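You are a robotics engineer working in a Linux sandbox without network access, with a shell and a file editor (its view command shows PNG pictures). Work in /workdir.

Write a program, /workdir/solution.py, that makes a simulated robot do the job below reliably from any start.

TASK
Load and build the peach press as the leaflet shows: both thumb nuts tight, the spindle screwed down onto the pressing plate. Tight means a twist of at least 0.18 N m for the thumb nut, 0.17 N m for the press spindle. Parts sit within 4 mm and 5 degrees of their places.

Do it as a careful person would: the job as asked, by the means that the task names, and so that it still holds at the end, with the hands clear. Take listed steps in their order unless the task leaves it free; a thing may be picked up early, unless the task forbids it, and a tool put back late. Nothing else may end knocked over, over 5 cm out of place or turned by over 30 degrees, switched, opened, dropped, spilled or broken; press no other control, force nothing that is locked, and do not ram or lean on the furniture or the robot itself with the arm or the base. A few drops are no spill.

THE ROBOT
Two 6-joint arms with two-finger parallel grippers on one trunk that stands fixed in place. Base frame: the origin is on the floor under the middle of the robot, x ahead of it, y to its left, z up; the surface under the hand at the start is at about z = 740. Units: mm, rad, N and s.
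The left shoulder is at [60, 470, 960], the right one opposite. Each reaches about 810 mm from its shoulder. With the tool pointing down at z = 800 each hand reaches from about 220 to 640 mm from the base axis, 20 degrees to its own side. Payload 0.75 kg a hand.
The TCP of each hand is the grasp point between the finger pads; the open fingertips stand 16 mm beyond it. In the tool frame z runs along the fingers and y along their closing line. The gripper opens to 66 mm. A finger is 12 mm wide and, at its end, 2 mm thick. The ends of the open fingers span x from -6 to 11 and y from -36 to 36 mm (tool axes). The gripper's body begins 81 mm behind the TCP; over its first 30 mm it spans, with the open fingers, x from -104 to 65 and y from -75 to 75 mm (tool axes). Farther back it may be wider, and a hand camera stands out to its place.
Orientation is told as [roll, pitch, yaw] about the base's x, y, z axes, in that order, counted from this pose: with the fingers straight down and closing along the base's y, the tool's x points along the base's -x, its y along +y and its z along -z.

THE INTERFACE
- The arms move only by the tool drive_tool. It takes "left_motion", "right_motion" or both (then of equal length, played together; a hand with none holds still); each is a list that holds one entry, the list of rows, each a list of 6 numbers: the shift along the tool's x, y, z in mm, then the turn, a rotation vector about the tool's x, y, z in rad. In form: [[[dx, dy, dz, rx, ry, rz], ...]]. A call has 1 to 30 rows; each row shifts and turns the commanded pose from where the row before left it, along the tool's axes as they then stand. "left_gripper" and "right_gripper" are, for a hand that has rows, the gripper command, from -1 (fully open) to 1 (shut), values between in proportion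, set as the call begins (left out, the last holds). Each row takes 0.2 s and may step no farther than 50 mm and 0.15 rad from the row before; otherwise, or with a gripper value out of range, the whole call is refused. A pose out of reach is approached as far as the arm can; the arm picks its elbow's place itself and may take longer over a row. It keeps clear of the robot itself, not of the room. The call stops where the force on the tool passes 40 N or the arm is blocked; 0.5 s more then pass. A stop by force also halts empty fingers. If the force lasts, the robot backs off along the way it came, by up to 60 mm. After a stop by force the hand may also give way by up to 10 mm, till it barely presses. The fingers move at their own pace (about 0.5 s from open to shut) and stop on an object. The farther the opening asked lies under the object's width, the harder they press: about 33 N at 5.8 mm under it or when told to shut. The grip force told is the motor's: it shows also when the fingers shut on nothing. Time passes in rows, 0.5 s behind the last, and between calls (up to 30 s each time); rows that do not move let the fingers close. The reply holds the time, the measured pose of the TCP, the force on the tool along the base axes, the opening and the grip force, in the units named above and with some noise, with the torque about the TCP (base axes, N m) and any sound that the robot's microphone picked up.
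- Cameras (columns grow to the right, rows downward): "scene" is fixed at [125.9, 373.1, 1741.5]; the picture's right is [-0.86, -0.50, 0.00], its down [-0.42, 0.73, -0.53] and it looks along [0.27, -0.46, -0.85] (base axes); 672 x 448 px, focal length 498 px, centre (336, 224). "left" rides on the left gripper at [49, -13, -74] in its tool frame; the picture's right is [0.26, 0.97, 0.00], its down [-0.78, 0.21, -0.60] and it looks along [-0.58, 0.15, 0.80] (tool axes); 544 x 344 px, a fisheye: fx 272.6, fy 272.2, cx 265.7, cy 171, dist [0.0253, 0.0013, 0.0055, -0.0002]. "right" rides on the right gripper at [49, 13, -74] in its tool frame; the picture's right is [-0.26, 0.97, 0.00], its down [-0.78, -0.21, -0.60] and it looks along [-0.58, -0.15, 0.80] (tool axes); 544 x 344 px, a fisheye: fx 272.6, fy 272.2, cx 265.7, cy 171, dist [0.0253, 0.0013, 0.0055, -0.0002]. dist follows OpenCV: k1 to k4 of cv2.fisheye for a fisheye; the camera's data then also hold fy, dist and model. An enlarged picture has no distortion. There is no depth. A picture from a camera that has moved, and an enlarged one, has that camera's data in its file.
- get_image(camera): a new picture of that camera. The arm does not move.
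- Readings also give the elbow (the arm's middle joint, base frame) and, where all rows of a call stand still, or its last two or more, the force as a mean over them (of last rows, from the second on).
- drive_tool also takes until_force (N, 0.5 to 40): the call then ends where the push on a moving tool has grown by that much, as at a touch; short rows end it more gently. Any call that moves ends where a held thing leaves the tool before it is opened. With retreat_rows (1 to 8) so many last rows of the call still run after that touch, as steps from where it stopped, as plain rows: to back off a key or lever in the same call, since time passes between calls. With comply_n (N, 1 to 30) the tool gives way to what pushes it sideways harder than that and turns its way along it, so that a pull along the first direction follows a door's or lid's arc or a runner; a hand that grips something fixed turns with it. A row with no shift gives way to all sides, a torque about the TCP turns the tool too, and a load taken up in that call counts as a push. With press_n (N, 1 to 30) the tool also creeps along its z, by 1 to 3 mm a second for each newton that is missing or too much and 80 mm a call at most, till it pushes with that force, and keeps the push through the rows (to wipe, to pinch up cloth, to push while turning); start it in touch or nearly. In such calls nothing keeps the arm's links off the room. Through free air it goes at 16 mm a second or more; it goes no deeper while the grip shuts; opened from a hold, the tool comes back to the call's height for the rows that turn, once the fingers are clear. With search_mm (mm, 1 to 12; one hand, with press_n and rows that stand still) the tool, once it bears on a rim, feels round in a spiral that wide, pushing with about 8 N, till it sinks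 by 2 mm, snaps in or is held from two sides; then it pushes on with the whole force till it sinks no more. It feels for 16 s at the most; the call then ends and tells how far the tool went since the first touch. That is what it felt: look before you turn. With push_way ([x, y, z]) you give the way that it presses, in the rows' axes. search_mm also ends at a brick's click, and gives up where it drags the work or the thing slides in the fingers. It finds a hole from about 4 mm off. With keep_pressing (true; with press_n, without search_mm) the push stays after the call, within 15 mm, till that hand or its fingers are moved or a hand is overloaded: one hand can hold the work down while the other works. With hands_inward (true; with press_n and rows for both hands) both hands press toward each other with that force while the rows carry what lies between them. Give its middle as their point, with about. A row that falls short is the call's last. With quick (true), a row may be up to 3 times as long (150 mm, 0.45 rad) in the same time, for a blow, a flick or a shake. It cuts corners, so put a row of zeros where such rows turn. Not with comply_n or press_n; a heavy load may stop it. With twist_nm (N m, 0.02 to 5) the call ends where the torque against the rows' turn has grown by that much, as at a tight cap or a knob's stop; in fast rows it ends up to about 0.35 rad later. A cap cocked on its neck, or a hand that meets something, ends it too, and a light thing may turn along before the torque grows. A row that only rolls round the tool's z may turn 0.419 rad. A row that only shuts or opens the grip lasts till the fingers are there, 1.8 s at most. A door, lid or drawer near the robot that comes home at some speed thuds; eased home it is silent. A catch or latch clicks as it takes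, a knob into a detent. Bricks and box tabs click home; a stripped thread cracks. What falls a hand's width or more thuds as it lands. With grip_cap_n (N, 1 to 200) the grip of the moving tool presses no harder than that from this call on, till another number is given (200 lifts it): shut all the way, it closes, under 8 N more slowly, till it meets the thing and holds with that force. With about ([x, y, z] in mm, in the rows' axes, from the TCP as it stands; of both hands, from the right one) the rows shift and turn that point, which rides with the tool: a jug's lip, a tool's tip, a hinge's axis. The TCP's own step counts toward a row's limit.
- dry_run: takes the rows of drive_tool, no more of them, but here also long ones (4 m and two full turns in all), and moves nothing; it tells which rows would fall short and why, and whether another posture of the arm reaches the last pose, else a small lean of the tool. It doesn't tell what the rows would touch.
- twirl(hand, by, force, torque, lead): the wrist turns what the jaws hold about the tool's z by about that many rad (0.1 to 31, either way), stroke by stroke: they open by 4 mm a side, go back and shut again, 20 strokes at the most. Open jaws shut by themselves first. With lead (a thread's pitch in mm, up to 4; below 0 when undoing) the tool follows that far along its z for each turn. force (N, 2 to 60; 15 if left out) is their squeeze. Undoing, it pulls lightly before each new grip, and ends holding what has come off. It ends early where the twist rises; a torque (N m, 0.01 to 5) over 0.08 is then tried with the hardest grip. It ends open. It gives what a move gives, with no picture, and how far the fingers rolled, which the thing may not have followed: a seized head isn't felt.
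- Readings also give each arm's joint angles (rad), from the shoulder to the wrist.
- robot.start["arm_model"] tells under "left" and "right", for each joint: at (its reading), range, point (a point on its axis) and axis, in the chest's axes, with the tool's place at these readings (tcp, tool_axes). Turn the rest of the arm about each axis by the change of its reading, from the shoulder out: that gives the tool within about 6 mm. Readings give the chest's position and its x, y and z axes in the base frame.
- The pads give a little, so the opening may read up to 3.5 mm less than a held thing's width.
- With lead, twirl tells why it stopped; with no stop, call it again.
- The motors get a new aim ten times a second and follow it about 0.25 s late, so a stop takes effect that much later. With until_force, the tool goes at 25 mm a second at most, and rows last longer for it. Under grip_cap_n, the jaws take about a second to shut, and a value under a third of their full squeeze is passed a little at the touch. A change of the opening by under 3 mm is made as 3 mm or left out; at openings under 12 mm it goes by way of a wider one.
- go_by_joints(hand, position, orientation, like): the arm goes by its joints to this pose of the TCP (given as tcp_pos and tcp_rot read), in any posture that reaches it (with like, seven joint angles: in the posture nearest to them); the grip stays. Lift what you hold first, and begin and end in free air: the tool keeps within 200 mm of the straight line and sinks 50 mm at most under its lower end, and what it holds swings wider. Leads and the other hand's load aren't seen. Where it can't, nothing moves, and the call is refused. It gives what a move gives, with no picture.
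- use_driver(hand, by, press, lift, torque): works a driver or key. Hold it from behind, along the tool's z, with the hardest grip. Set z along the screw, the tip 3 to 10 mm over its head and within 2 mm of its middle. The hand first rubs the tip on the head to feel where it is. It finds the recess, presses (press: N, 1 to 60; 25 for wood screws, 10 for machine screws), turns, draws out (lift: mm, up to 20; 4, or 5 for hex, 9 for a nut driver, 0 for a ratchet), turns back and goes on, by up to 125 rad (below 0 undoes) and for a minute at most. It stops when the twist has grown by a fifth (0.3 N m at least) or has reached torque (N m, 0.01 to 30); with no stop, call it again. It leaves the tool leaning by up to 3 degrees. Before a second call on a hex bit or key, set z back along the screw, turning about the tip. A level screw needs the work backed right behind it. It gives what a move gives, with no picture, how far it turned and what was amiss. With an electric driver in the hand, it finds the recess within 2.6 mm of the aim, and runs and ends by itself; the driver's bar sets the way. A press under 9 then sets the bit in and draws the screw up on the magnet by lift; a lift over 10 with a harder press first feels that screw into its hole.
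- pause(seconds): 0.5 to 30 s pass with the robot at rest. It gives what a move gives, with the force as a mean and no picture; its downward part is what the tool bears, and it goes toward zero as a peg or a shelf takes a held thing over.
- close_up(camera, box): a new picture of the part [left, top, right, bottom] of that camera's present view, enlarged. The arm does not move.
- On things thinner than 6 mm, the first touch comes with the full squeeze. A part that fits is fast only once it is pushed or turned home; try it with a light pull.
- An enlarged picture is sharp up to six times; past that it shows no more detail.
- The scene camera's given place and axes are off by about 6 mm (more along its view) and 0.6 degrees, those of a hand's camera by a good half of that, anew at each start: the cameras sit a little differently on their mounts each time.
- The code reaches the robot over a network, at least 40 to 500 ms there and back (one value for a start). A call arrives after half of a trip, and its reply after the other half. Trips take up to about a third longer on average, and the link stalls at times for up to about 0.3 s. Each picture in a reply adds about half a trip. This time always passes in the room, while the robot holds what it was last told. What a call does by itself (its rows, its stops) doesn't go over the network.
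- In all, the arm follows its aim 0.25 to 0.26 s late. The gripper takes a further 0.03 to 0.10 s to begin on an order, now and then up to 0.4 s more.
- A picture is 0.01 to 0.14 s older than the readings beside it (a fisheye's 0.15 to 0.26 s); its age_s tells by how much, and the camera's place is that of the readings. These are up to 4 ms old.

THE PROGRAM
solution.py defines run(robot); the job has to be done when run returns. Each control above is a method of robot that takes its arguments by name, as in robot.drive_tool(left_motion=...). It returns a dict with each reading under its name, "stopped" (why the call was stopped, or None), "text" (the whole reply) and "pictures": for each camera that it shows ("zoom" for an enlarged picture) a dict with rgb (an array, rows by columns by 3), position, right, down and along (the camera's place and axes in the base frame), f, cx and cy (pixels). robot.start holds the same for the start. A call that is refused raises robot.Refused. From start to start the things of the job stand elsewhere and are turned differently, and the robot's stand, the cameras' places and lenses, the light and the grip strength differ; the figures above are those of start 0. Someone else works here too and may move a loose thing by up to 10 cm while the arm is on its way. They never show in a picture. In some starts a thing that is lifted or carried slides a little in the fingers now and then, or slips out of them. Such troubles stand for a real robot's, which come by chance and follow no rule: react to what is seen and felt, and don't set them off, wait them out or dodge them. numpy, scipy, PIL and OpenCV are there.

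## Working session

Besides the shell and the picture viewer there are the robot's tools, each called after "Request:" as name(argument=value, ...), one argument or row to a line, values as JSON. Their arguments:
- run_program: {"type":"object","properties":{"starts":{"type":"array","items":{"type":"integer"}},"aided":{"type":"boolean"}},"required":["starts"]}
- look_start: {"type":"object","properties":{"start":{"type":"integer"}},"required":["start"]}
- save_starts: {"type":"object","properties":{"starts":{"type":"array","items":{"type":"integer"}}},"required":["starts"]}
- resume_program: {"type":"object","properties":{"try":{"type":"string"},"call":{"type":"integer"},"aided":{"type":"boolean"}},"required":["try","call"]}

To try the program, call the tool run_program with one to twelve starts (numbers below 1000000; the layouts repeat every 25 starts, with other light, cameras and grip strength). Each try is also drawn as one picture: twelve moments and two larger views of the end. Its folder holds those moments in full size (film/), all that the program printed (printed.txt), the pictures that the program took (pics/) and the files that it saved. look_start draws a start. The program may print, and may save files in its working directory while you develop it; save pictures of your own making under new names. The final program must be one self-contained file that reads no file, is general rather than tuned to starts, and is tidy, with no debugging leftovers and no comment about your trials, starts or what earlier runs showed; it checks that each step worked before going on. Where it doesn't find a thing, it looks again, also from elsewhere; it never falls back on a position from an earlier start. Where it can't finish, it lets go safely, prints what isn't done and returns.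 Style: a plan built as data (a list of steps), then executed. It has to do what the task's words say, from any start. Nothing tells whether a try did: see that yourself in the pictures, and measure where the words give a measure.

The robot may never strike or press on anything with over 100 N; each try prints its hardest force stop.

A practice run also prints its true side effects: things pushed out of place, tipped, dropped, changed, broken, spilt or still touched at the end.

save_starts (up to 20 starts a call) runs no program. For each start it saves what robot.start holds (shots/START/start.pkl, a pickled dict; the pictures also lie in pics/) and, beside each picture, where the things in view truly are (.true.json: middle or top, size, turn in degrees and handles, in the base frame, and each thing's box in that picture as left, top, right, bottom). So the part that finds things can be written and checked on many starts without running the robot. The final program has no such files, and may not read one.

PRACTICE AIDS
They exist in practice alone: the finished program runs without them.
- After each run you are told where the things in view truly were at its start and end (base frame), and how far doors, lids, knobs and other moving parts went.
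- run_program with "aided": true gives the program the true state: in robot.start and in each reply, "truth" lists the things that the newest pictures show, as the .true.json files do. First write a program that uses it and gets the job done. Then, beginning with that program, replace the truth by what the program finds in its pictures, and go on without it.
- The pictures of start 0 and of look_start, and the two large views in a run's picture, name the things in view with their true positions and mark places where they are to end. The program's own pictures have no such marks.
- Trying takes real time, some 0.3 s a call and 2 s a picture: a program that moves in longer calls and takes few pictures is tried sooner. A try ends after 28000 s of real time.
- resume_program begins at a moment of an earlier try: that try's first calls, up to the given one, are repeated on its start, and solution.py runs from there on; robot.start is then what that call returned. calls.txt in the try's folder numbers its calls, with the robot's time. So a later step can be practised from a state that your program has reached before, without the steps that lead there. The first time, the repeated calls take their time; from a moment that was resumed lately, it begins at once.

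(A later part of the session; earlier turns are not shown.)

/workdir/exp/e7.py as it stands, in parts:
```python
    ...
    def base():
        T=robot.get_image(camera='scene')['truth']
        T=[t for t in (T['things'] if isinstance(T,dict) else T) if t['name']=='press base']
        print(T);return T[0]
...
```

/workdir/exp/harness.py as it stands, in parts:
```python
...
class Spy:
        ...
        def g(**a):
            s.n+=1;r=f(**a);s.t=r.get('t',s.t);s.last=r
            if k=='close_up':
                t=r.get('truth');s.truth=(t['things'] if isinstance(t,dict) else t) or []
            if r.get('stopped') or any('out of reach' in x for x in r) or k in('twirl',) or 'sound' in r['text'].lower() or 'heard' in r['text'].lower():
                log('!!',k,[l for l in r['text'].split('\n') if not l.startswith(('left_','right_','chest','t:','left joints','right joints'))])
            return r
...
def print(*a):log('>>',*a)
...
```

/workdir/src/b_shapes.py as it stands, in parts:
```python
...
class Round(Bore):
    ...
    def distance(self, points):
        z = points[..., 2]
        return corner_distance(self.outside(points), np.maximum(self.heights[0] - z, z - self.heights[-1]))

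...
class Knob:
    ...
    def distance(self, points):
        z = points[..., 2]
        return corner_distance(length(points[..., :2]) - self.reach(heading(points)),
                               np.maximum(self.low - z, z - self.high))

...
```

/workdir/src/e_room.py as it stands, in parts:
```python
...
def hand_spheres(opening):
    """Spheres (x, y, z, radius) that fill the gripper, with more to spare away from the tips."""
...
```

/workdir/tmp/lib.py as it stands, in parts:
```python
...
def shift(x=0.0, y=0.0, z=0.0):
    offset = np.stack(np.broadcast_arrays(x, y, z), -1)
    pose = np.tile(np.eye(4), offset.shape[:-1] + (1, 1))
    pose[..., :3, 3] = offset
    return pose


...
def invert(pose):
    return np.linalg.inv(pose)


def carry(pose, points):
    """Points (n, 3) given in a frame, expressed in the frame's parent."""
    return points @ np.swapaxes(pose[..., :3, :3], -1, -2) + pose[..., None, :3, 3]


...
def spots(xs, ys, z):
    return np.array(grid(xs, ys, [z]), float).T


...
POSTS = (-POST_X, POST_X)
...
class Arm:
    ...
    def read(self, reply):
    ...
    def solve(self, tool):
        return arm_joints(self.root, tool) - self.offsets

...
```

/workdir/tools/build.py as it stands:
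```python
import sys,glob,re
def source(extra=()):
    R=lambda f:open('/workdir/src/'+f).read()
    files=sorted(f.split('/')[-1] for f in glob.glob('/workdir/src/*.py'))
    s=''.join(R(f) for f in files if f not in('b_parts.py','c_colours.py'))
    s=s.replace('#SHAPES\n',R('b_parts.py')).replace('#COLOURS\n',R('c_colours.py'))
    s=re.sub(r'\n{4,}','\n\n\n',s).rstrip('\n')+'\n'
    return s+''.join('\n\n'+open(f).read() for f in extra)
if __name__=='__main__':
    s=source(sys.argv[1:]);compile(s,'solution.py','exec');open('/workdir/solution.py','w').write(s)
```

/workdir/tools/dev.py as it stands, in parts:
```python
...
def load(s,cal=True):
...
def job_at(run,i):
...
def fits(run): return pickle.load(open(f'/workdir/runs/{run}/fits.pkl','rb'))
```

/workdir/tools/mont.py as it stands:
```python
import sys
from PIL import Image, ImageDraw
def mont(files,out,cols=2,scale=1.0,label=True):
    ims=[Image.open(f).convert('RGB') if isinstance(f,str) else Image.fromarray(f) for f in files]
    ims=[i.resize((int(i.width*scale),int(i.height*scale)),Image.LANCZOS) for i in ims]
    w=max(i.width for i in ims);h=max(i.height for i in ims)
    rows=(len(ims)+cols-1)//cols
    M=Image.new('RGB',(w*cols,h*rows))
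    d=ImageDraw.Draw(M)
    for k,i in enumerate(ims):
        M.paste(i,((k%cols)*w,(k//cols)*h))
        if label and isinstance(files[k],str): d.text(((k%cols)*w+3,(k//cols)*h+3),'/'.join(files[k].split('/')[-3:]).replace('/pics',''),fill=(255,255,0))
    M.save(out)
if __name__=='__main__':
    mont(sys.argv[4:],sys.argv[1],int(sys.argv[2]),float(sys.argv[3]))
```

View /workdir/tmp/m.png

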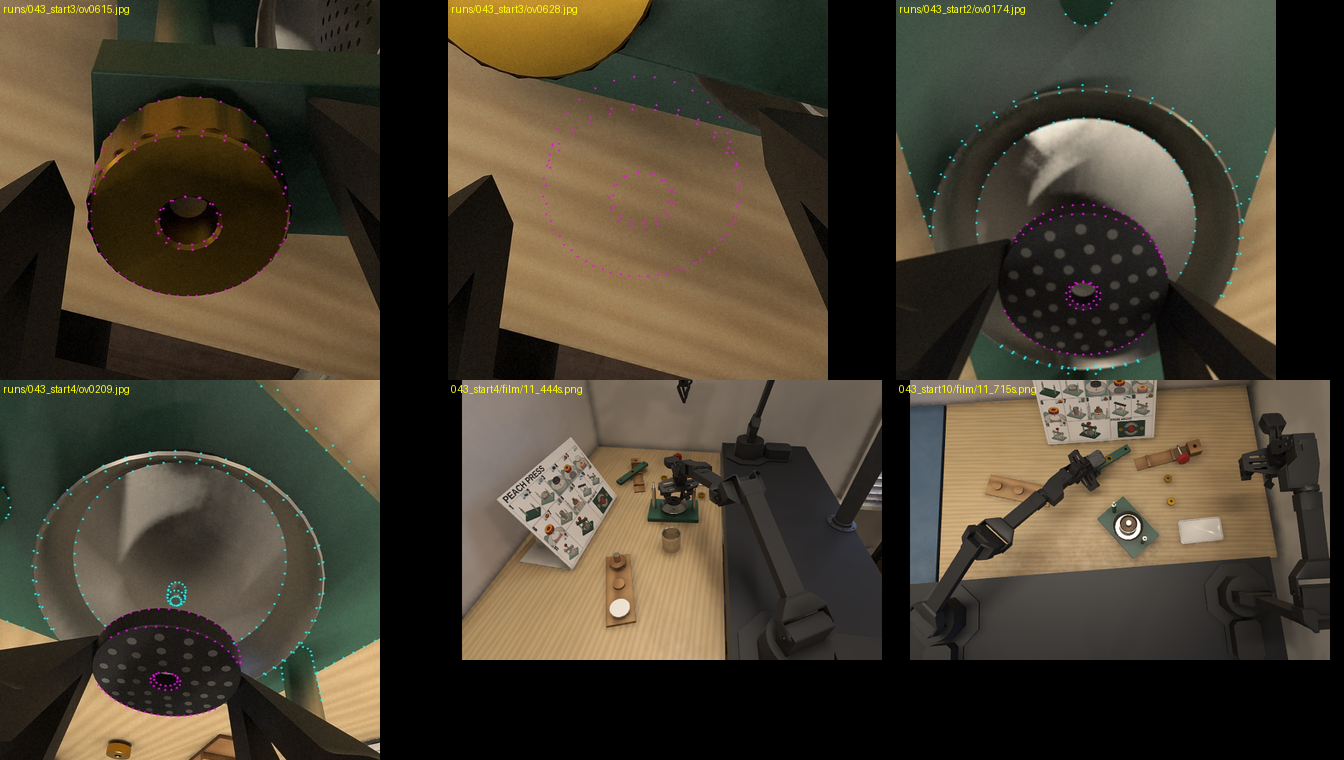

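```bash
cd /workdir && grep "~" runs/043_start3/log.txt | grep base | cut -c1-120 | tail -8; sed -n '/== 10 /,$p' runs/043_start3/log.txt | grep "settle\|stroke" | tail -8 | cut -c1-130; cat > tmp/t45.py <<'E'
exec(open('/workdir/tools/dev.py').read())
for run,n,name in(('043_start4',209,'drain plate'),('043_start2',174,'drain plate')):
    job=job_at(run,3);Fs=[f for f in fits(run) if f['n']==n];F=Fs[0]
    arm=job.arms[0 if F['side']=='left' else 1];th=job.named[name];job.base.pose=Fs[1]['pose']
    arm.held,arm.in_hand,arm.opening=th,invert(F['tool'])@F['pose'],F['opening'];th.pose=F['pose']
    print(run,arm.solve(F['tool']),F['tool'][:3,3])
    hand=hand_spheres(arm.opening)
    for dz in (0,-5,-10,-15,-20,-25,-29):
        T=shift(z=dz)@F['tool'];g=job.base.distance(carry(T,hand[:,:3]))-hand[:,3];i=g.argmin()
        studs=carry(invert(T)@job.base.pose,spots(POSTS,[0],143))
        print(dz,g[i].round(1),hand[i],'studs in tool',studs.round().tolist())
E
python tmp/t45.py
```

```text
[133 225s 335]   ~ look base(375,-105,811,-73,0) pan(375,-106,765,-128,0)
[618 851s 1054]     settle True 3 [-0.1 -0.1 -0.3] [-0.6  0.4 -0.2] F [-1.7 -2.7 -2.2]
[625 871s 1131]   stroke True left -0.1 [-1.5 -1.2 -0.5]
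[630 876s 1135]     settle True 2 [ 0.   0.9 -0. ] [ 1.  -0.2 -0.3] F [ 4.4  6.6 -0.7]
[666 908s 1154]     settle False 5 [-0.4  0.4  0.9] [  0.2  -0.1 -21.6] F [ 1.8  3.  -0.1]
    seated = self.stroke()
  File "solution.py", line 1956, in stroke
    watch('before',WATCH);t=_stroke(self);log('  stroke',t,'left',round(self.left_to_go(),1),self.arm.force);watch('after',WATCH);
  File "solution.py", line 1660, in stroke
043_start4 [-1.07  1.    0.83 -0.08  0.87  0.22] [ 373.41 -108.02  811.96]
0 -8.1 [ -9. -66. -83.  19.] studs in tool [[-48.0, 77.0, -56.0], [-13.0, -74.0, -74.0]]
-5 -10.3 [ -9. -66. -83.  19.] studs in tool [[-50.0, 77.0, -60.0], [-15.0, -74.0, -78.0]]
-10 -11.6 [ -9. -66. -83.  19.] studs in tool [[-52.0, 77.0, -65.0], [-18.0, -74.0, -83.0]]
-15 -11.6 [ -9. -66. -83.  19.] studs in tool [[-54.0, 77.0, -69.0], [-20.0, -74.0, -87.0]]
-20 -11.6 [ -9. -66. -83.  19.] studs in tool [[-56.0, 77.0, -74.0], [-22.0, -74.0, -92.0]]
-25 -11.6 [ -9. -66. -83.  19.] studs in tool [[-58.0, 77.0, -78.0], [-24.0, -74.0, -96.0]]
-29 -12.2 [ -9. -66. -83.  19.] studs in tool [[-60.0, 77.0, -82.0], [-25.0, -74.0, -100.0]]
043_start2 [-0.99  0.99  0.82 -0.04  1.35 -0.08] [368.34 -20.21 800.  ]
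0 -3.3 [ 48. -18. -82.  24.] studs in tool [[-78.0, 19.0, -81.0], [73.0, -19.0, -84.0]]
-5 -3.6 [ -60.    0. -108.   36.] studs in tool [[-79.0, 19.0, -86.0], [73.0, -19.0, -89.0]]
-10 -6.8 [ -97.    0. -108.   36.] studs in tool [[-79.0, 19.0, -91.0], [73.0, -19.0, -94.0]]
-15 -9.5 [ -97.    0. -108.   36.] studs in tool [[-79.0, 19.0, -96.0], [72.0, -19.0, -99.0]]
-20 -13.9 [ -84.   13. -114.   28.] studs in tool [[-79.0, 19.0, -101.0], [72.0, -19.0, -104.0]]
-25 -18.4 [ -84.   13. -114.   28.] studs in tool [[-79.0, 19.0, -106.0], [72.0, -19.0, -109.0]]
-29 -21.5 [ -84.   13. -114.   28.] studs in tool [[-79.0, 19.0, -110.0], [72.0, -19.0, -113.0]]
```

```bash
cd /workdir && sed -n '/== 12 /,$p' runs/043_start9/log.txt | grep -v "settle\|grip right 4[0-9].. [0-9]\.\|~" | cut -c1-150 | head -48; python - <<'E'
import pickle
D=pickle.load(open('/workdir/runs/014_start3/data.pkl','rb'))
seen={}
for i,sh in enumerate(D['shots']):
    for t in sh.get('truth',[]) or []:
        if t['name']=='thumb nut':seen.setdefault(tuple(t['centre']),(i,sh['tag'],t['yaw']))
print(seen)
E
```

```text
[721 1071s 1481] == 12 spindle down onto the pressing plate, tight
[726 1080s 1488]   recheck SPINDLE e0.68 p1.00 s1.00 moved [ 4.  -0.2 -1.3] [ 0.5 -1.1  3.3] truth [-2.5  0.3 -3.5]
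[736 1091s 1493]   grip right 48.7 33.2 tilt 26 q [0.43, 0.84, 1.32, 0.28, 1.38, 0.26]
[740 1098s 1500]   measure_load SPINDLE e0.74 p0.68 s0.73 moved [ 1.6 -0.8 -2.1] [-0.6 -0.5 -1. ] truth [-1.2 -1.4 -0.7]
[740 1098s 1500]   measure PRESS e0.79 p0.67 s0.39 moved [ 0.1 -0.1 -0.3] [-0.2 -0.2  0.2] truth [-3.3 -0.1  3. ]
[759 1117s 1534]   measure PRESS e0.61 p0.80 s0.36 moved [-0.7  0.2  0.5] [-0.  -0.2 -0.4] truth [-3.9  0.1  3.9]
[759 1117s 1535]   is_seated SPINDLE e0.78 p1.00 s0.85 moved [ 3.  -1.2 -1.5] [-0.5 -0.7  0.2] truth [-1.  -1.  -1.5]
[759 1117s 1535] >> press spindle: it does not sit well, taking it up again
[763 1126s 1543]   recheck SPINDLE e0.72 p0.63 s1.00 moved [-2.7  1.3 -0.5] [0.1 0.2 0.1] truth [-3.3  0.7 -2.1]
[775 1140s 1554]   grip right 48.4 32.7 tilt 1 q [1.04, 0.49, 1.31, 0.04, 1.31, -0.08]
[780 1145s 1562]   measure_load SPINDLE e0.84 p0.78 s0.68 moved [-0.1  1.4  0.1] [ 0.9 -0.1 59.7] truth [-2.9  1.  -2.4]
[780 1145s 1563]   measure PRESS e0.65 p0.74 s0.80 moved [-0.1 -0.3 -0.5] [-0.4 -0.  -0. ] truth [-3.7  0.2  2.9]
[804 1170s 1591]   measure PRESS e0.61 p0.70 s0.65 moved [0.2 0.  0.5] [-0.2 -0.2  0. ] truth [-3.8  0.   3.9]
[804 1170s 1592]   is_seated SPINDLE e0.86 p0.80 s1.00 moved [-0.3  0.4 -1.9] [ 0.3  0.1 -0. ] truth [-2.6  0.5 -1.9]
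[809 1180s 1598]   measure SPINDLE e0.80 p0.87 s1.00 moved [-1.5 -0.1 -0. ] [-0.   0.2  0.6] truth [-3.4 -0.6 -2. ]
[819 1200s 1636]   stroke False left 6.5 [-0.9 -1.2  1.6]
[821 1202s 1638]   measure SPINDLE e0.71 p0.78 s0.88 moved [-0.2  0.5  0.4] [ 0.2  0.5 35.9] truth [-4.7 -0.3 -2. ]
[829 1219s 1668]   stroke False left 5.4 [-1.2 -1.5  1.6]
[831 1220s 1671]   measure SPINDLE e0.82 p0.77 s0.89 moved [-0.2  0.1  0. ] [ 0.5  0.3 41.4] truth [-4.8 -0.5 -1.5]
[840 1238s 1699]   stroke False left 3.9 [1.  0.  2.6]
[842 1239s 1702]   measure SPINDLE e0.78 p0.84 s0.90 moved [ 0.4 -0.2  0. ] [  0.6   0.  -18.5] truth [-4.9 -0.1 -2. ]
[849 1255s 1733]   stroke False left 2.4 [0.7 0.4 2.1]
[851 1256s 1735]   measure SPINDLE e0.71 p0.76 s0.91 moved [-0.3  0.2 -0. ] [  0.5   0.2 -21.7] truth [-5.  -0.5 -1.6]
[862 1280s 1785]   stroke False left 0.9 [-3.6 -3.4  1.2]
[864 1281s 1788]   measure SPINDLE e0.77 p0.87 s0.88 moved [ 0.  -0.4  0.3] [ 0.4  0.3 38. ] truth [-4.7 -0.4 -1.9]
[872 1303s 1833]   stroke False left -0.4 [ 0.3 -0.1  1.4]
[874 1304s 1835]   measure SPINDLE e0.80 p0.74 s0.86 moved [ 0.1 -0.1 -0.2] [ 0.4 -0.2 44.2] truth [-4.6 -0.4 -1.6]
[880 1321s 1881] !! drive_tool ['stopped in row 7 (right hand): the torque grew by the amount asked; the commanded pose is now the measured one']
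[883 1326s 1890]   stroke True left -2.0 [3.9 1.8 1.6]
[885 1327s 1895]   measure SPINDLE e0.74 p0.85 s0.79 moved [-0.   0.2  1. ] [ 0.3 -0.3 26.5] truth [-4.7 -0.5 -0.9]
[894 1338s 1908]   grip right 48.7 33.1 tilt 1 q [1.04, 0.52, 1.31, 0.06, 1.32, -2.66]
[919 1358s 1969]   tighten 0.07 31 left -0.9
[927 1374s 1998] !! drive_tool ['stopped in row 9 (right hand): the torque grew by the amount asked; the commanded pose is now the measured one']
[930 1377s 2001]   stroke True left -1.2 [ 1.6  1.1 -0.7]
[932 1378s 2004]   measure SPINDLE e0.78 p0.84 s0.94 moved [ 0.5  0.1 -0.4] [-0.  -0.6 35. ] truth [-4.  -0.7 -1.6]
[942 1389s 2013]   grip right 48.7 32.7 tilt 0 q [1.04, 0.5, 1.33, 0.06, 1.29, -2.66]
[950 1396s 2035]   tighten 0.27 14 left -1.6
[953 1400s 2037] >> press spindle: 0.27 N m, -1.6 mm over its seat
[953 1400s 2037] == 13 hands clear
[954 1406s 2040] == end
{}
```

```bash
cd /workdir; ls; wc -l src/*
```

```text
exp
pics
runs
shots
solution.py
src
start0
tmp
tools
  137 src/a_geometry.py
   54 src/b_parts.py
  204 src/b_shapes.py
   13 src/c_colours.py
  273 src/c_vision.py
  193 src/d_arm.py
  118 src/e_room.py
  188 src/f_finding.py
   76 src/g_grips.py
  449 src/h_builder.py
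  172 src/i_job.py
 1877 total
```

```bash
cd /workdir; cat src/a_geometry.py src/b_shapes.py src/b_parts.py
```

```text
"""Builds the peach press with two arms, guided by the hand cameras.

Units are mm, rad and N. A pose is a 4x4 matrix; most functions also take stacks of them.
"""
from dataclasses import dataclass, field
from functools import cached_property

import cv2
import numpy as np
from scipy.optimize import least_squares
from scipy.spatial.transform import Rotation

TABLE = 740.0
DEG = np.pi / 180


class Trouble(Exception):
    """A step did not go as planned."""


class Slipped(Trouble):
    """The held thing is gone from the fingers."""


# ---------------------------------------------------------------- poses

def shift(x=0.0, y=0.0, z=0.0):
    offset = np.stack(np.broadcast_arrays(x, y, z), -1)
    pose = np.tile(np.eye(4), offset.shape[:-1] + (1, 1))
    pose[..., :3, 3] = offset
    return pose


def turn(axis, angle):
    i, j = {'x': (1, 2), 'y': (2, 0), 'z': (0, 1)}[axis]
    pose = np.tile(np.eye(4), np.shape(angle) + (1, 1))
    pose[..., i, i] = pose[..., j, j] = np.cos(angle)
    pose[..., j, i] = np.sin(angle)
    pose[..., i, j] = -np.sin(angle)
    return pose


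def pose_of(step):
    """The pose for a shift and a rotation vector, six numbers."""
    step = np.asarray(step, float)
    pose = shift(step[..., 0], step[..., 1], step[..., 2])
    pose[..., :3, :3] = Rotation.from_rotvec(step[..., 3:]).as_matrix()
    return pose


def step_of(pose):
    return np.concatenate([pose[..., :3, 3], Rotation.from_matrix(pose[..., :3, :3]).as_rotvec()], -1)


def invert(pose):
    return np.linalg.inv(pose)


def carry(pose, points):
    """Points (n, 3) given in a frame, expressed in the frame's parent."""
    return points @ np.swapaxes(pose[..., :3, :3], -1, -2) + pose[..., None, :3, 3]


def length(vectors):
    return np.linalg.norm(vectors, axis=-1)


def unit(vectors):
    return vectors / np.maximum(length(vectors), 1e-9)[..., None]


def heading(vector):
    return np.arctan2(vector[..., 1], vector[..., 0])


def wrap(angle, period=2 * np.pi):
    return (angle + period / 2) % period - period / 2


def lean(pose):
    """The angle between a frame's z and the vertical."""
    return np.arccos(np.clip(pose[..., 2, 2], -1, 1))


def grid(*axes):
    """Every combination of the values, one flat array for each axis."""
    return [values.ravel() for values in np.meshgrid(*axes, indexing='ij')]


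def between(start, end, count):
    """Poses on the straight way from start (left out) to end."""
    steps = np.linspace(0, 1, count + 1)[1:, None] * step_of(invert(start) @ end)
    return start @ pose_of(steps)


DOWN = turn('y', np.pi)


def pointing(azimuth, tilt, spin=0.0):
    """Fingers tilted out of the vertical toward an azimuth, then rolled about themselves."""
    return turn('z', azimuth) @ turn('y', -tilt) @ DOWN @ turn('z', spin)


# ---------------------------------------------------------------- kinematics

SHOULDERS = {'left': np.array([60.0, 470.0, 960.0]), 'right': np.array([60.0, -470.0, 960.0])}
ELBOW_OFFSET, UPPER_ARM, FOREARM, HAND = 60.0, 300.0, 300.0, 199.75
# The ranges in use keep off the joints' stops, the stretched elbow and the straight wrist.
JOINT_LOW = np.array([-2.0, -1.2, 0.45, -2.9, 0.2, -2.95])
JOINT_HIGH = np.array([2.0, 1.19, 2.9, 2.9, 2.12, 2.95])


def arm_frames(root, joints):
    """The poses of elbow and tool, for an arm whose shoulder has the pose `root`."""
    q = np.moveaxis(joints, -1, 0)
    elbow = root @ turn('z', q[0]) @ turn('y', q[1]) @ shift(ELBOW_OFFSET, 0, UPPER_ARM) @ turn('y', q[2])
    tool = elbow @ shift(z=FOREARM) @ turn('z', q[3]) @ turn('y', q[4]) @ turn('z', q[5]) @ shift(z=HAND)
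    return elbow, tool


def arm_joints(root, tool):
    """The joint angles for a tool pose, elbow up; the arm is stretched toward what is too far."""
    tool = invert(root) @ tool
    wrist = tool[..., :3, 3] - HAND * tool[..., :3, 2]
    upper, crank = np.hypot(ELBOW_OFFSET, UPPER_ARM), np.arctan2(ELBOW_OFFSET, UPPER_ARM)
    bend = np.arccos(np.clip((length(wrist) ** 2 - upper ** 2 - FOREARM ** 2) / (2 * upper * FOREARM), -1, 1))
    slope = (np.arctan2(length(wrist[..., :2]), wrist[..., 2])
             - np.arctan2(FOREARM * np.sin(bend), upper + FOREARM * np.cos(bend)))
    rest = np.swapaxes(turn('z', heading(wrist)) @ turn('y', slope + bend), -1, -2) @ tool
    return np.stack([heading(wrist), slope - crank, bend + crank, heading(rest[..., :3, 2]), lean(rest),
                     np.arctan2(rest[..., 2, 1], -rest[..., 2, 0])], -1)


def joint_margin(joints):
    """How far the nearest joint is from the end of its range; below zero it is beyond."""
    return np.minimum(joints - JOINT_LOW, JOINT_HIGH - joints).min(-1)


# ---------------------------------------------------------------- shapes

def circle(radius, z, x=0.0):
    """Points on a level circle, with their tangents: (n, 2, 3)."""
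    angle = np.linspace(0, 2 * np.pi, int(np.clip(2 * radius, 14, 56)), endpoint=False)
    cos, sin, zero = np.cos(angle), np.sin(angle), 0 * angle
    return np.stack([np.c_[x + radius * cos, radius * sin, z + zero], np.c_[-sin, cos, zero]], 1)


def segment(start, end, spacing=5.0):
    start, end = np.array(start, float), np.array(end, float)
    count = int(np.clip(length(end - start) / spacing, 2, 24))
    share = (np.arange(count)[:, None] + 0.5) / count
    return np.stack([start + share * (end - start), np.tile(unit(end - start), (count, 1))], 1)


def corner_distance(*gaps):
    """The signed distance to a convex body from the distances to its faces."""
    return np.sqrt(sum(np.maximum(gap, 0) ** 2 for gap in gaps)) + np.minimum(np.maximum.reduce(gaps), 0)


class Bore:
    """An upright round hole, given as (radius, z) from below; a blind one has a floor."""

    def __init__(self, *profile, x=0.0, blind=False):
        self.radii, self.heights = np.array(profile, float).T
        self.x, self.blind = x, blind

    def outside(self, points):
        return np.hypot(points[..., 0] - self.x, points[..., 1]) - np.interp(points[..., 2], self.heights, self.radii)

    def depth(self, points):
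        inside = -self.outside(points)
        return np.minimum(inside, points[..., 2] - self.heights[0]) if self.blind else inside

    def creases(self):
        return [circle(radius, z, self.x) for radius, z in zip(self.radii, self.heights)]


class Round(Bore):
    """An upright turned body, given as (radius, z) from below."""

    def __init__(self, *profile, x=0.0, bores=()):
        super().__init__(*profile, x=x)
        self.bores = bores

    def distance(self, points):
        z = points[..., 2]
        return corner_distance(self.outside(points), np.maximum(self.heights[0] - z, z - self.heights[-1]))

    def flanks(self, eye):
        """The lines along which the wall turns away from the eye."""
        toward, lines = eye[:2] - [self.x, 0], []
        for (r0, r1), (z0, z1) in zip(zip(self.radii, self.radii[1:]), zip(self.heights, self.heights[1:])):
            cosine = (r0 + (r1 - r0) / (z1 - z0) * (eye[2] - z0)) / max(length(toward), 1e-6)
            if z1 - z0 > 4 and abs(cosine) < 0.9:
                for angle in heading(toward) + np.array([1, -1]) * np.arccos(cosine):
                    ends = [(self.x + r * np.cos(angle), r * np.sin(angle), z) for r, z in ((r0, z0), (r1, z1))]
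                    lines.append(segment(*ends, spacing=3.0))
        return lines


class Knob:
    """An upright knob with six lobes, one of them along x."""
    bores = ()

    def __init__(self, radius, lobe, low, high):
        self.radius, self.lobe, self.low, self.high = radius, lobe, low, high

    def reach(self, angle):
        return self.radius + self.lobe * np.cos(6 * angle)

    def rim(self, z, count):
        angle = np.linspace(0, 2 * np.pi, count, endpoint=False) + np.array([[0], [1e-3]])
        here, ahead = np.stack([self.reach(angle) * np.cos(angle), self.reach(angle) * np.sin(angle), z + 0 * angle], -1)
        return np.stack([here, unit(ahead - here)], 1)

    def distance(self, points):
        z = points[..., 2]
        return corner_distance(length(points[..., :2]) - self.reach(heading(points)),
                               np.maximum(self.low - z, z - self.high))

    def creases(self):
        return [self.rim(z, 48) for z in (self.low, self.high)]

    def flanks(self, eye):
        points, tangents = np.swapaxes(self.rim(self.low, 240), 0, 1)
        facing = np.cross(tangents, eye - points)[:, 2] > 0
        return [segment(point, [*point[:2], self.high], 3.0) for point in points[facing != np.roll(facing, 1)]]


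class Block:
    def __init__(self, low, high, bores=()):
        self.low, self.high, self.bores = np.array(low, float), np.array(high, float), bores

    def distance(self, points):
        return corner_distance(*np.moveaxis(np.maximum(self.low - points, points - self.high), -1, 0))

    def creases(self):
        corners = np.array(grid(*zip(self.low, self.high))).T
        return [segment(a, b) for a in corners for b in corners if (b > a).sum() == 1 and (b >= a).all()]

    def flanks(self, eye):
        return []


class Placed:
    """A whole shape as one solid of a larger one."""
    bores = ()

    def __init__(self, shape, pose):
        self.shape, self.pose, self.inverse = shape, pose, invert(pose)

    def moved(self, line):
        return np.stack([carry(self.pose, line[:, 0]), line[:, 1] @ self.pose[:3, :3].T], 1)

    def distance(self, points):
        return self.shape.distance(carry(self.inverse, points))

    def creases(self):
        return [self.moved(self.shape.creases)]

    def flanks(self, eye):
        eye = carry(self.inverse, eye[None])[0]
        return [self.moved(line) for solid in self.shape.solids for line in solid.flanks(eye)]


@dataclass(eq=False)
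class Shape:
    """What a thing looks like and the room it takes.

    It looks the same again after a turn of `symmetry` about its z (0: after any turn). It lies on the
    table in one of its `rests`, or leans out of that by about `wobble`. A round thing with lobes has
    to be tried in each of its `spins` (degrees).
    """
    solids: list
    marks: list = field(default_factory=list)
    paints: dict = field(default_factory=dict)
    symmetry: float = 0.0
    rests: list = field(default_factory=lambda: [shift()])
    wobble: float = 0.006
    spins: tuple = (0,)

    def distance(self, points):
        return np.minimum.reduce([np.maximum.reduce([solid.distance(points)] + [b.depth(points) for b in solid.bores])
                                  for solid in self.solids])

    @cached_property
    def creases(self):
        bodies = self.solids + [bore for solid in self.solids for bore in solid.bores]
        return np.vstack([line for body in bodies for line in body.creases()] + self.marks)

    @cached_property
    def middle(self):
        return (self.creases[:, 0].min(0) + self.creases[:, 0].max(0)) / 2

    @cached_property
    def radius(self):
        return length(self.creases[:, 0] - self.middle).max()

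    def hides(self, points, eye, start=0.0):
        """Which of the points the eye cannot see for this shape."""
        ways, far = unit(eye - points), length(eye - points)
        along, hidden = np.full(len(points), start), np.zeros(len(points), bool)
        for _ in range(40):
            gap = self.distance(points + along[:, None] * ways)
            hidden |= gap < -0.08
            along = np.minimum(along + np.maximum(0.8 * gap, 0.4 + 0.03 * along), far)
            if (hidden | (along > np.minimum(far - 1, 400))).all():
                break
        return hidden

    def outline(self, eye):
        """The edges that the eye sees, as points and tangents."""
        edges = np.vstack([self.creases] + [line for solid in self.solids for line in solid.flanks(eye)])
        return edges[~self.hides(edges[:, 0], eye, 0.4)]


@dataclass(eq=False)
class Thing:
    name: str
    shape: Shape
    pose: np.ndarray = None
    seen_from: np.ndarray = None

    @property
    def middle(self):
        return carry(self.pose, self.shape.middle[None])[0]

    def distance(self, points):
        return self.shape.distance(carry(invert(self.pose), points))

    def hides(self, points, eye):
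        ways = unit(points - eye)
        near = length(np.cross(self.middle - eye, ways)) < self.shape.radius
        near &= length(points - eye) > length(self.middle - eye) - self.shape.radius
        if near.any():
            frame = invert(self.pose)
            near[near] = self.shape.hides(carry(frame, points[near]), carry(frame, eye[None])[0], 1.0)
        return near


#SHAPES
def around(radius, z, count=10):
    angle = np.linspace(0, 2 * np.pi, count, endpoint=False)
    return np.c_[radius * np.cos(angle), radius * np.sin(angle), z + 0 * angle]


def spots(xs, ys, z):
    return np.array(grid(xs, ys, [z]), float).T


POST_X, BASE_TOP, RECESS_FLOOR, POST_TOP, STUD_TOP = 78.0, 17.0, 12.0, 115.0, 143.0
POSTS = (-POST_X, POST_X)
PEDESTAL, DISH_FLOOR = 20.0, 4.0

BASE = Shape([Block((-100, -65, 0), (100, 65, BASE_TOP),
                    [Bore((48.7, RECESS_FLOOR), (48.7, 16), (50, BASE_TOP), blind=True)])]
             + [Round((8, BASE_TOP), (8, POST_TOP), x=x) for x in POSTS]
             + [Round((4, POST_TOP), (4, STUD_TOP - 1), (3, STUD_TOP), x=x) for x in POSTS],
             paints={'green': spots((-94, -60, -20, 20, 60, 94), (-59, -30, 30, 59), BASE_TOP)}, symmetry=np.pi)
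PAN = Shape([Round((46.5, 0), (56, 27), bores=[Bore((46.4, 4.3), (54.8, 27), blind=True)]),
             Round((4, 4.3), (4, 10), (2.5, 12))],
            paints={'grey': np.vstack([around(38, 5), around(18, 5, 5)])})
DRAIN = Shape([Round((28, 0), (28, 7.6), bores=[Bore((4.6, 6.4), (5.8, 7.6))])],
              paints={'slate': np.vstack([around(26, 7.6), around(9, 7.6, 4)])}, rests=[shift(z=PEDESTAL), shift()])
RING = Shape([Round((24.5, 0), (26.1, 8), (24.5, 16), bores=[Bore((9, 16))])], [circle(11.5, 16)],
             paints={'peach': np.vstack([around(21, 16), around(15, 16, 5)])}, rests=[shift(z=DISH_FLOOR), shift()])
DIVIDER = Shape([Round((28, 1), (28, 3.8), (27, 5))], paints={'white': np.vstack([around(23, 5), around(8, 5, 4)])},
                rests=[shift(z=PEDESTAL), shift()])
SLEEVE = Shape([Round((32.5, 0), (32.5, 65.6), bores=[Bore((29.5, 0), (29.5, 64.3), (31, 66))])])
PRESSER = Shape([Round((28.1, 0), (28.1, 5.2), (26.7, 6.8)), Round((11, 6.8), (11, 34.1)), Round((8.8, 34.1), (8.8, 37))],
                paints={'brown': around(20, 6.8), 'grey': around(4, 37, 4)}, rests=[shift(z=PEDESTAL), shift()])
BAR = Shape([Block((-94, -15, 0), (94, 15, 16), [Bore((5.4, 16), x=x) for x in POSTS] + [Bore((7.4, 16))])],
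            [circle(12.4, 16)], paints={'green': spots((-89, -62, -42, -22, 22, 42, 62, 89), (-9, 9), 16)},
            symmetry=np.pi, wobble=0.18)
NUT = Shape([Round((9, 0), (9, 5.4)), Round((15, 5.4), (15, 16.5), (14.5, 17), bores=[Bore((4.4, 16.3), (4.9, 17))])],
            paints={'brass': around(10, 17, 8)})
SPINDLE = Shape([Round((3, 0), (4.4, 1.5), (4.4, 16)), Round((5.8, 16), (5.8, 61)), Knob(23.9, 1.1, 61, 77)],
                paints={'red': np.vstack([around(19, 65, 7), around(19, 74, 7)])}, wobble=0.1, spins=(0, 15, 30, 45),
                rests=[shift(-50, 0, 3.5) @ turn('y', 71 * DEG), shift(-50, 0, 28) @ turn('y', 90 * DEG),
                       shift(z=78) @ DOWN])
DISH = Shape([Block((-80, -45, 0), (80, 45, DISH_FLOOR))]
             + [Block((-80, y, DISH_FLOOR), (80, y + 5, 7)) for y in (-45, 40)]
             + [Block((x, -45, DISH_FLOOR), (x + 5, 45, 7)) for x in (-80, 75)],
             paints={'grey': np.vstack([spots((-70, 0, 70), (-30, 0, 30), DISH_FLOOR)])}, symmetry=np.pi)
BOARD = Shape([Block((-125, -40, 0), (125, 40, 9))] + [Round((20, 9), (20, PEDESTAL), x=x) for x in (-85, 0, 85)],
              paints={'brown': spots((-119, -43, 43, 119), (-33, -20, 20, 33), 9)}, symmetry=np.pi)
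REST = Shape([Block((-130, -25, 0), (130, 25, 5)), Block((80, -25, 5), (130, 25, 40), [Bore((7, 40), x=105)])]
             + [Block((x - 4.7, -25, 5), (x + 4.7, 25, 15.3)) for x in (-80, 20)],
             paints={'brown': np.vstack([spots((-120, -95, -60, -30, 0, 45), (-17, 17), 5),
                                         spots((88, 122), (-17, 17), 40)])}, symmetry=2 * np.pi)
# The leaflet faces the robot to within 40 degrees.
LEAFLET = Shape([Block((-210, 0, -1), (210, 297, 0))], symmetry=80 * DEG, wobble=0.01,
                paints={'grey': spots(range(-200, 201, 40), (9, 50, 100, 160), 0),
                        'wood': np.vstack([spots(range(-200, 201, 40), [-10], 20), spots((-226, 226), (5, 20), 0)])},
                rests=[turn('z', -130 * DEG) @ turn('x', 63 * DEG)])
```

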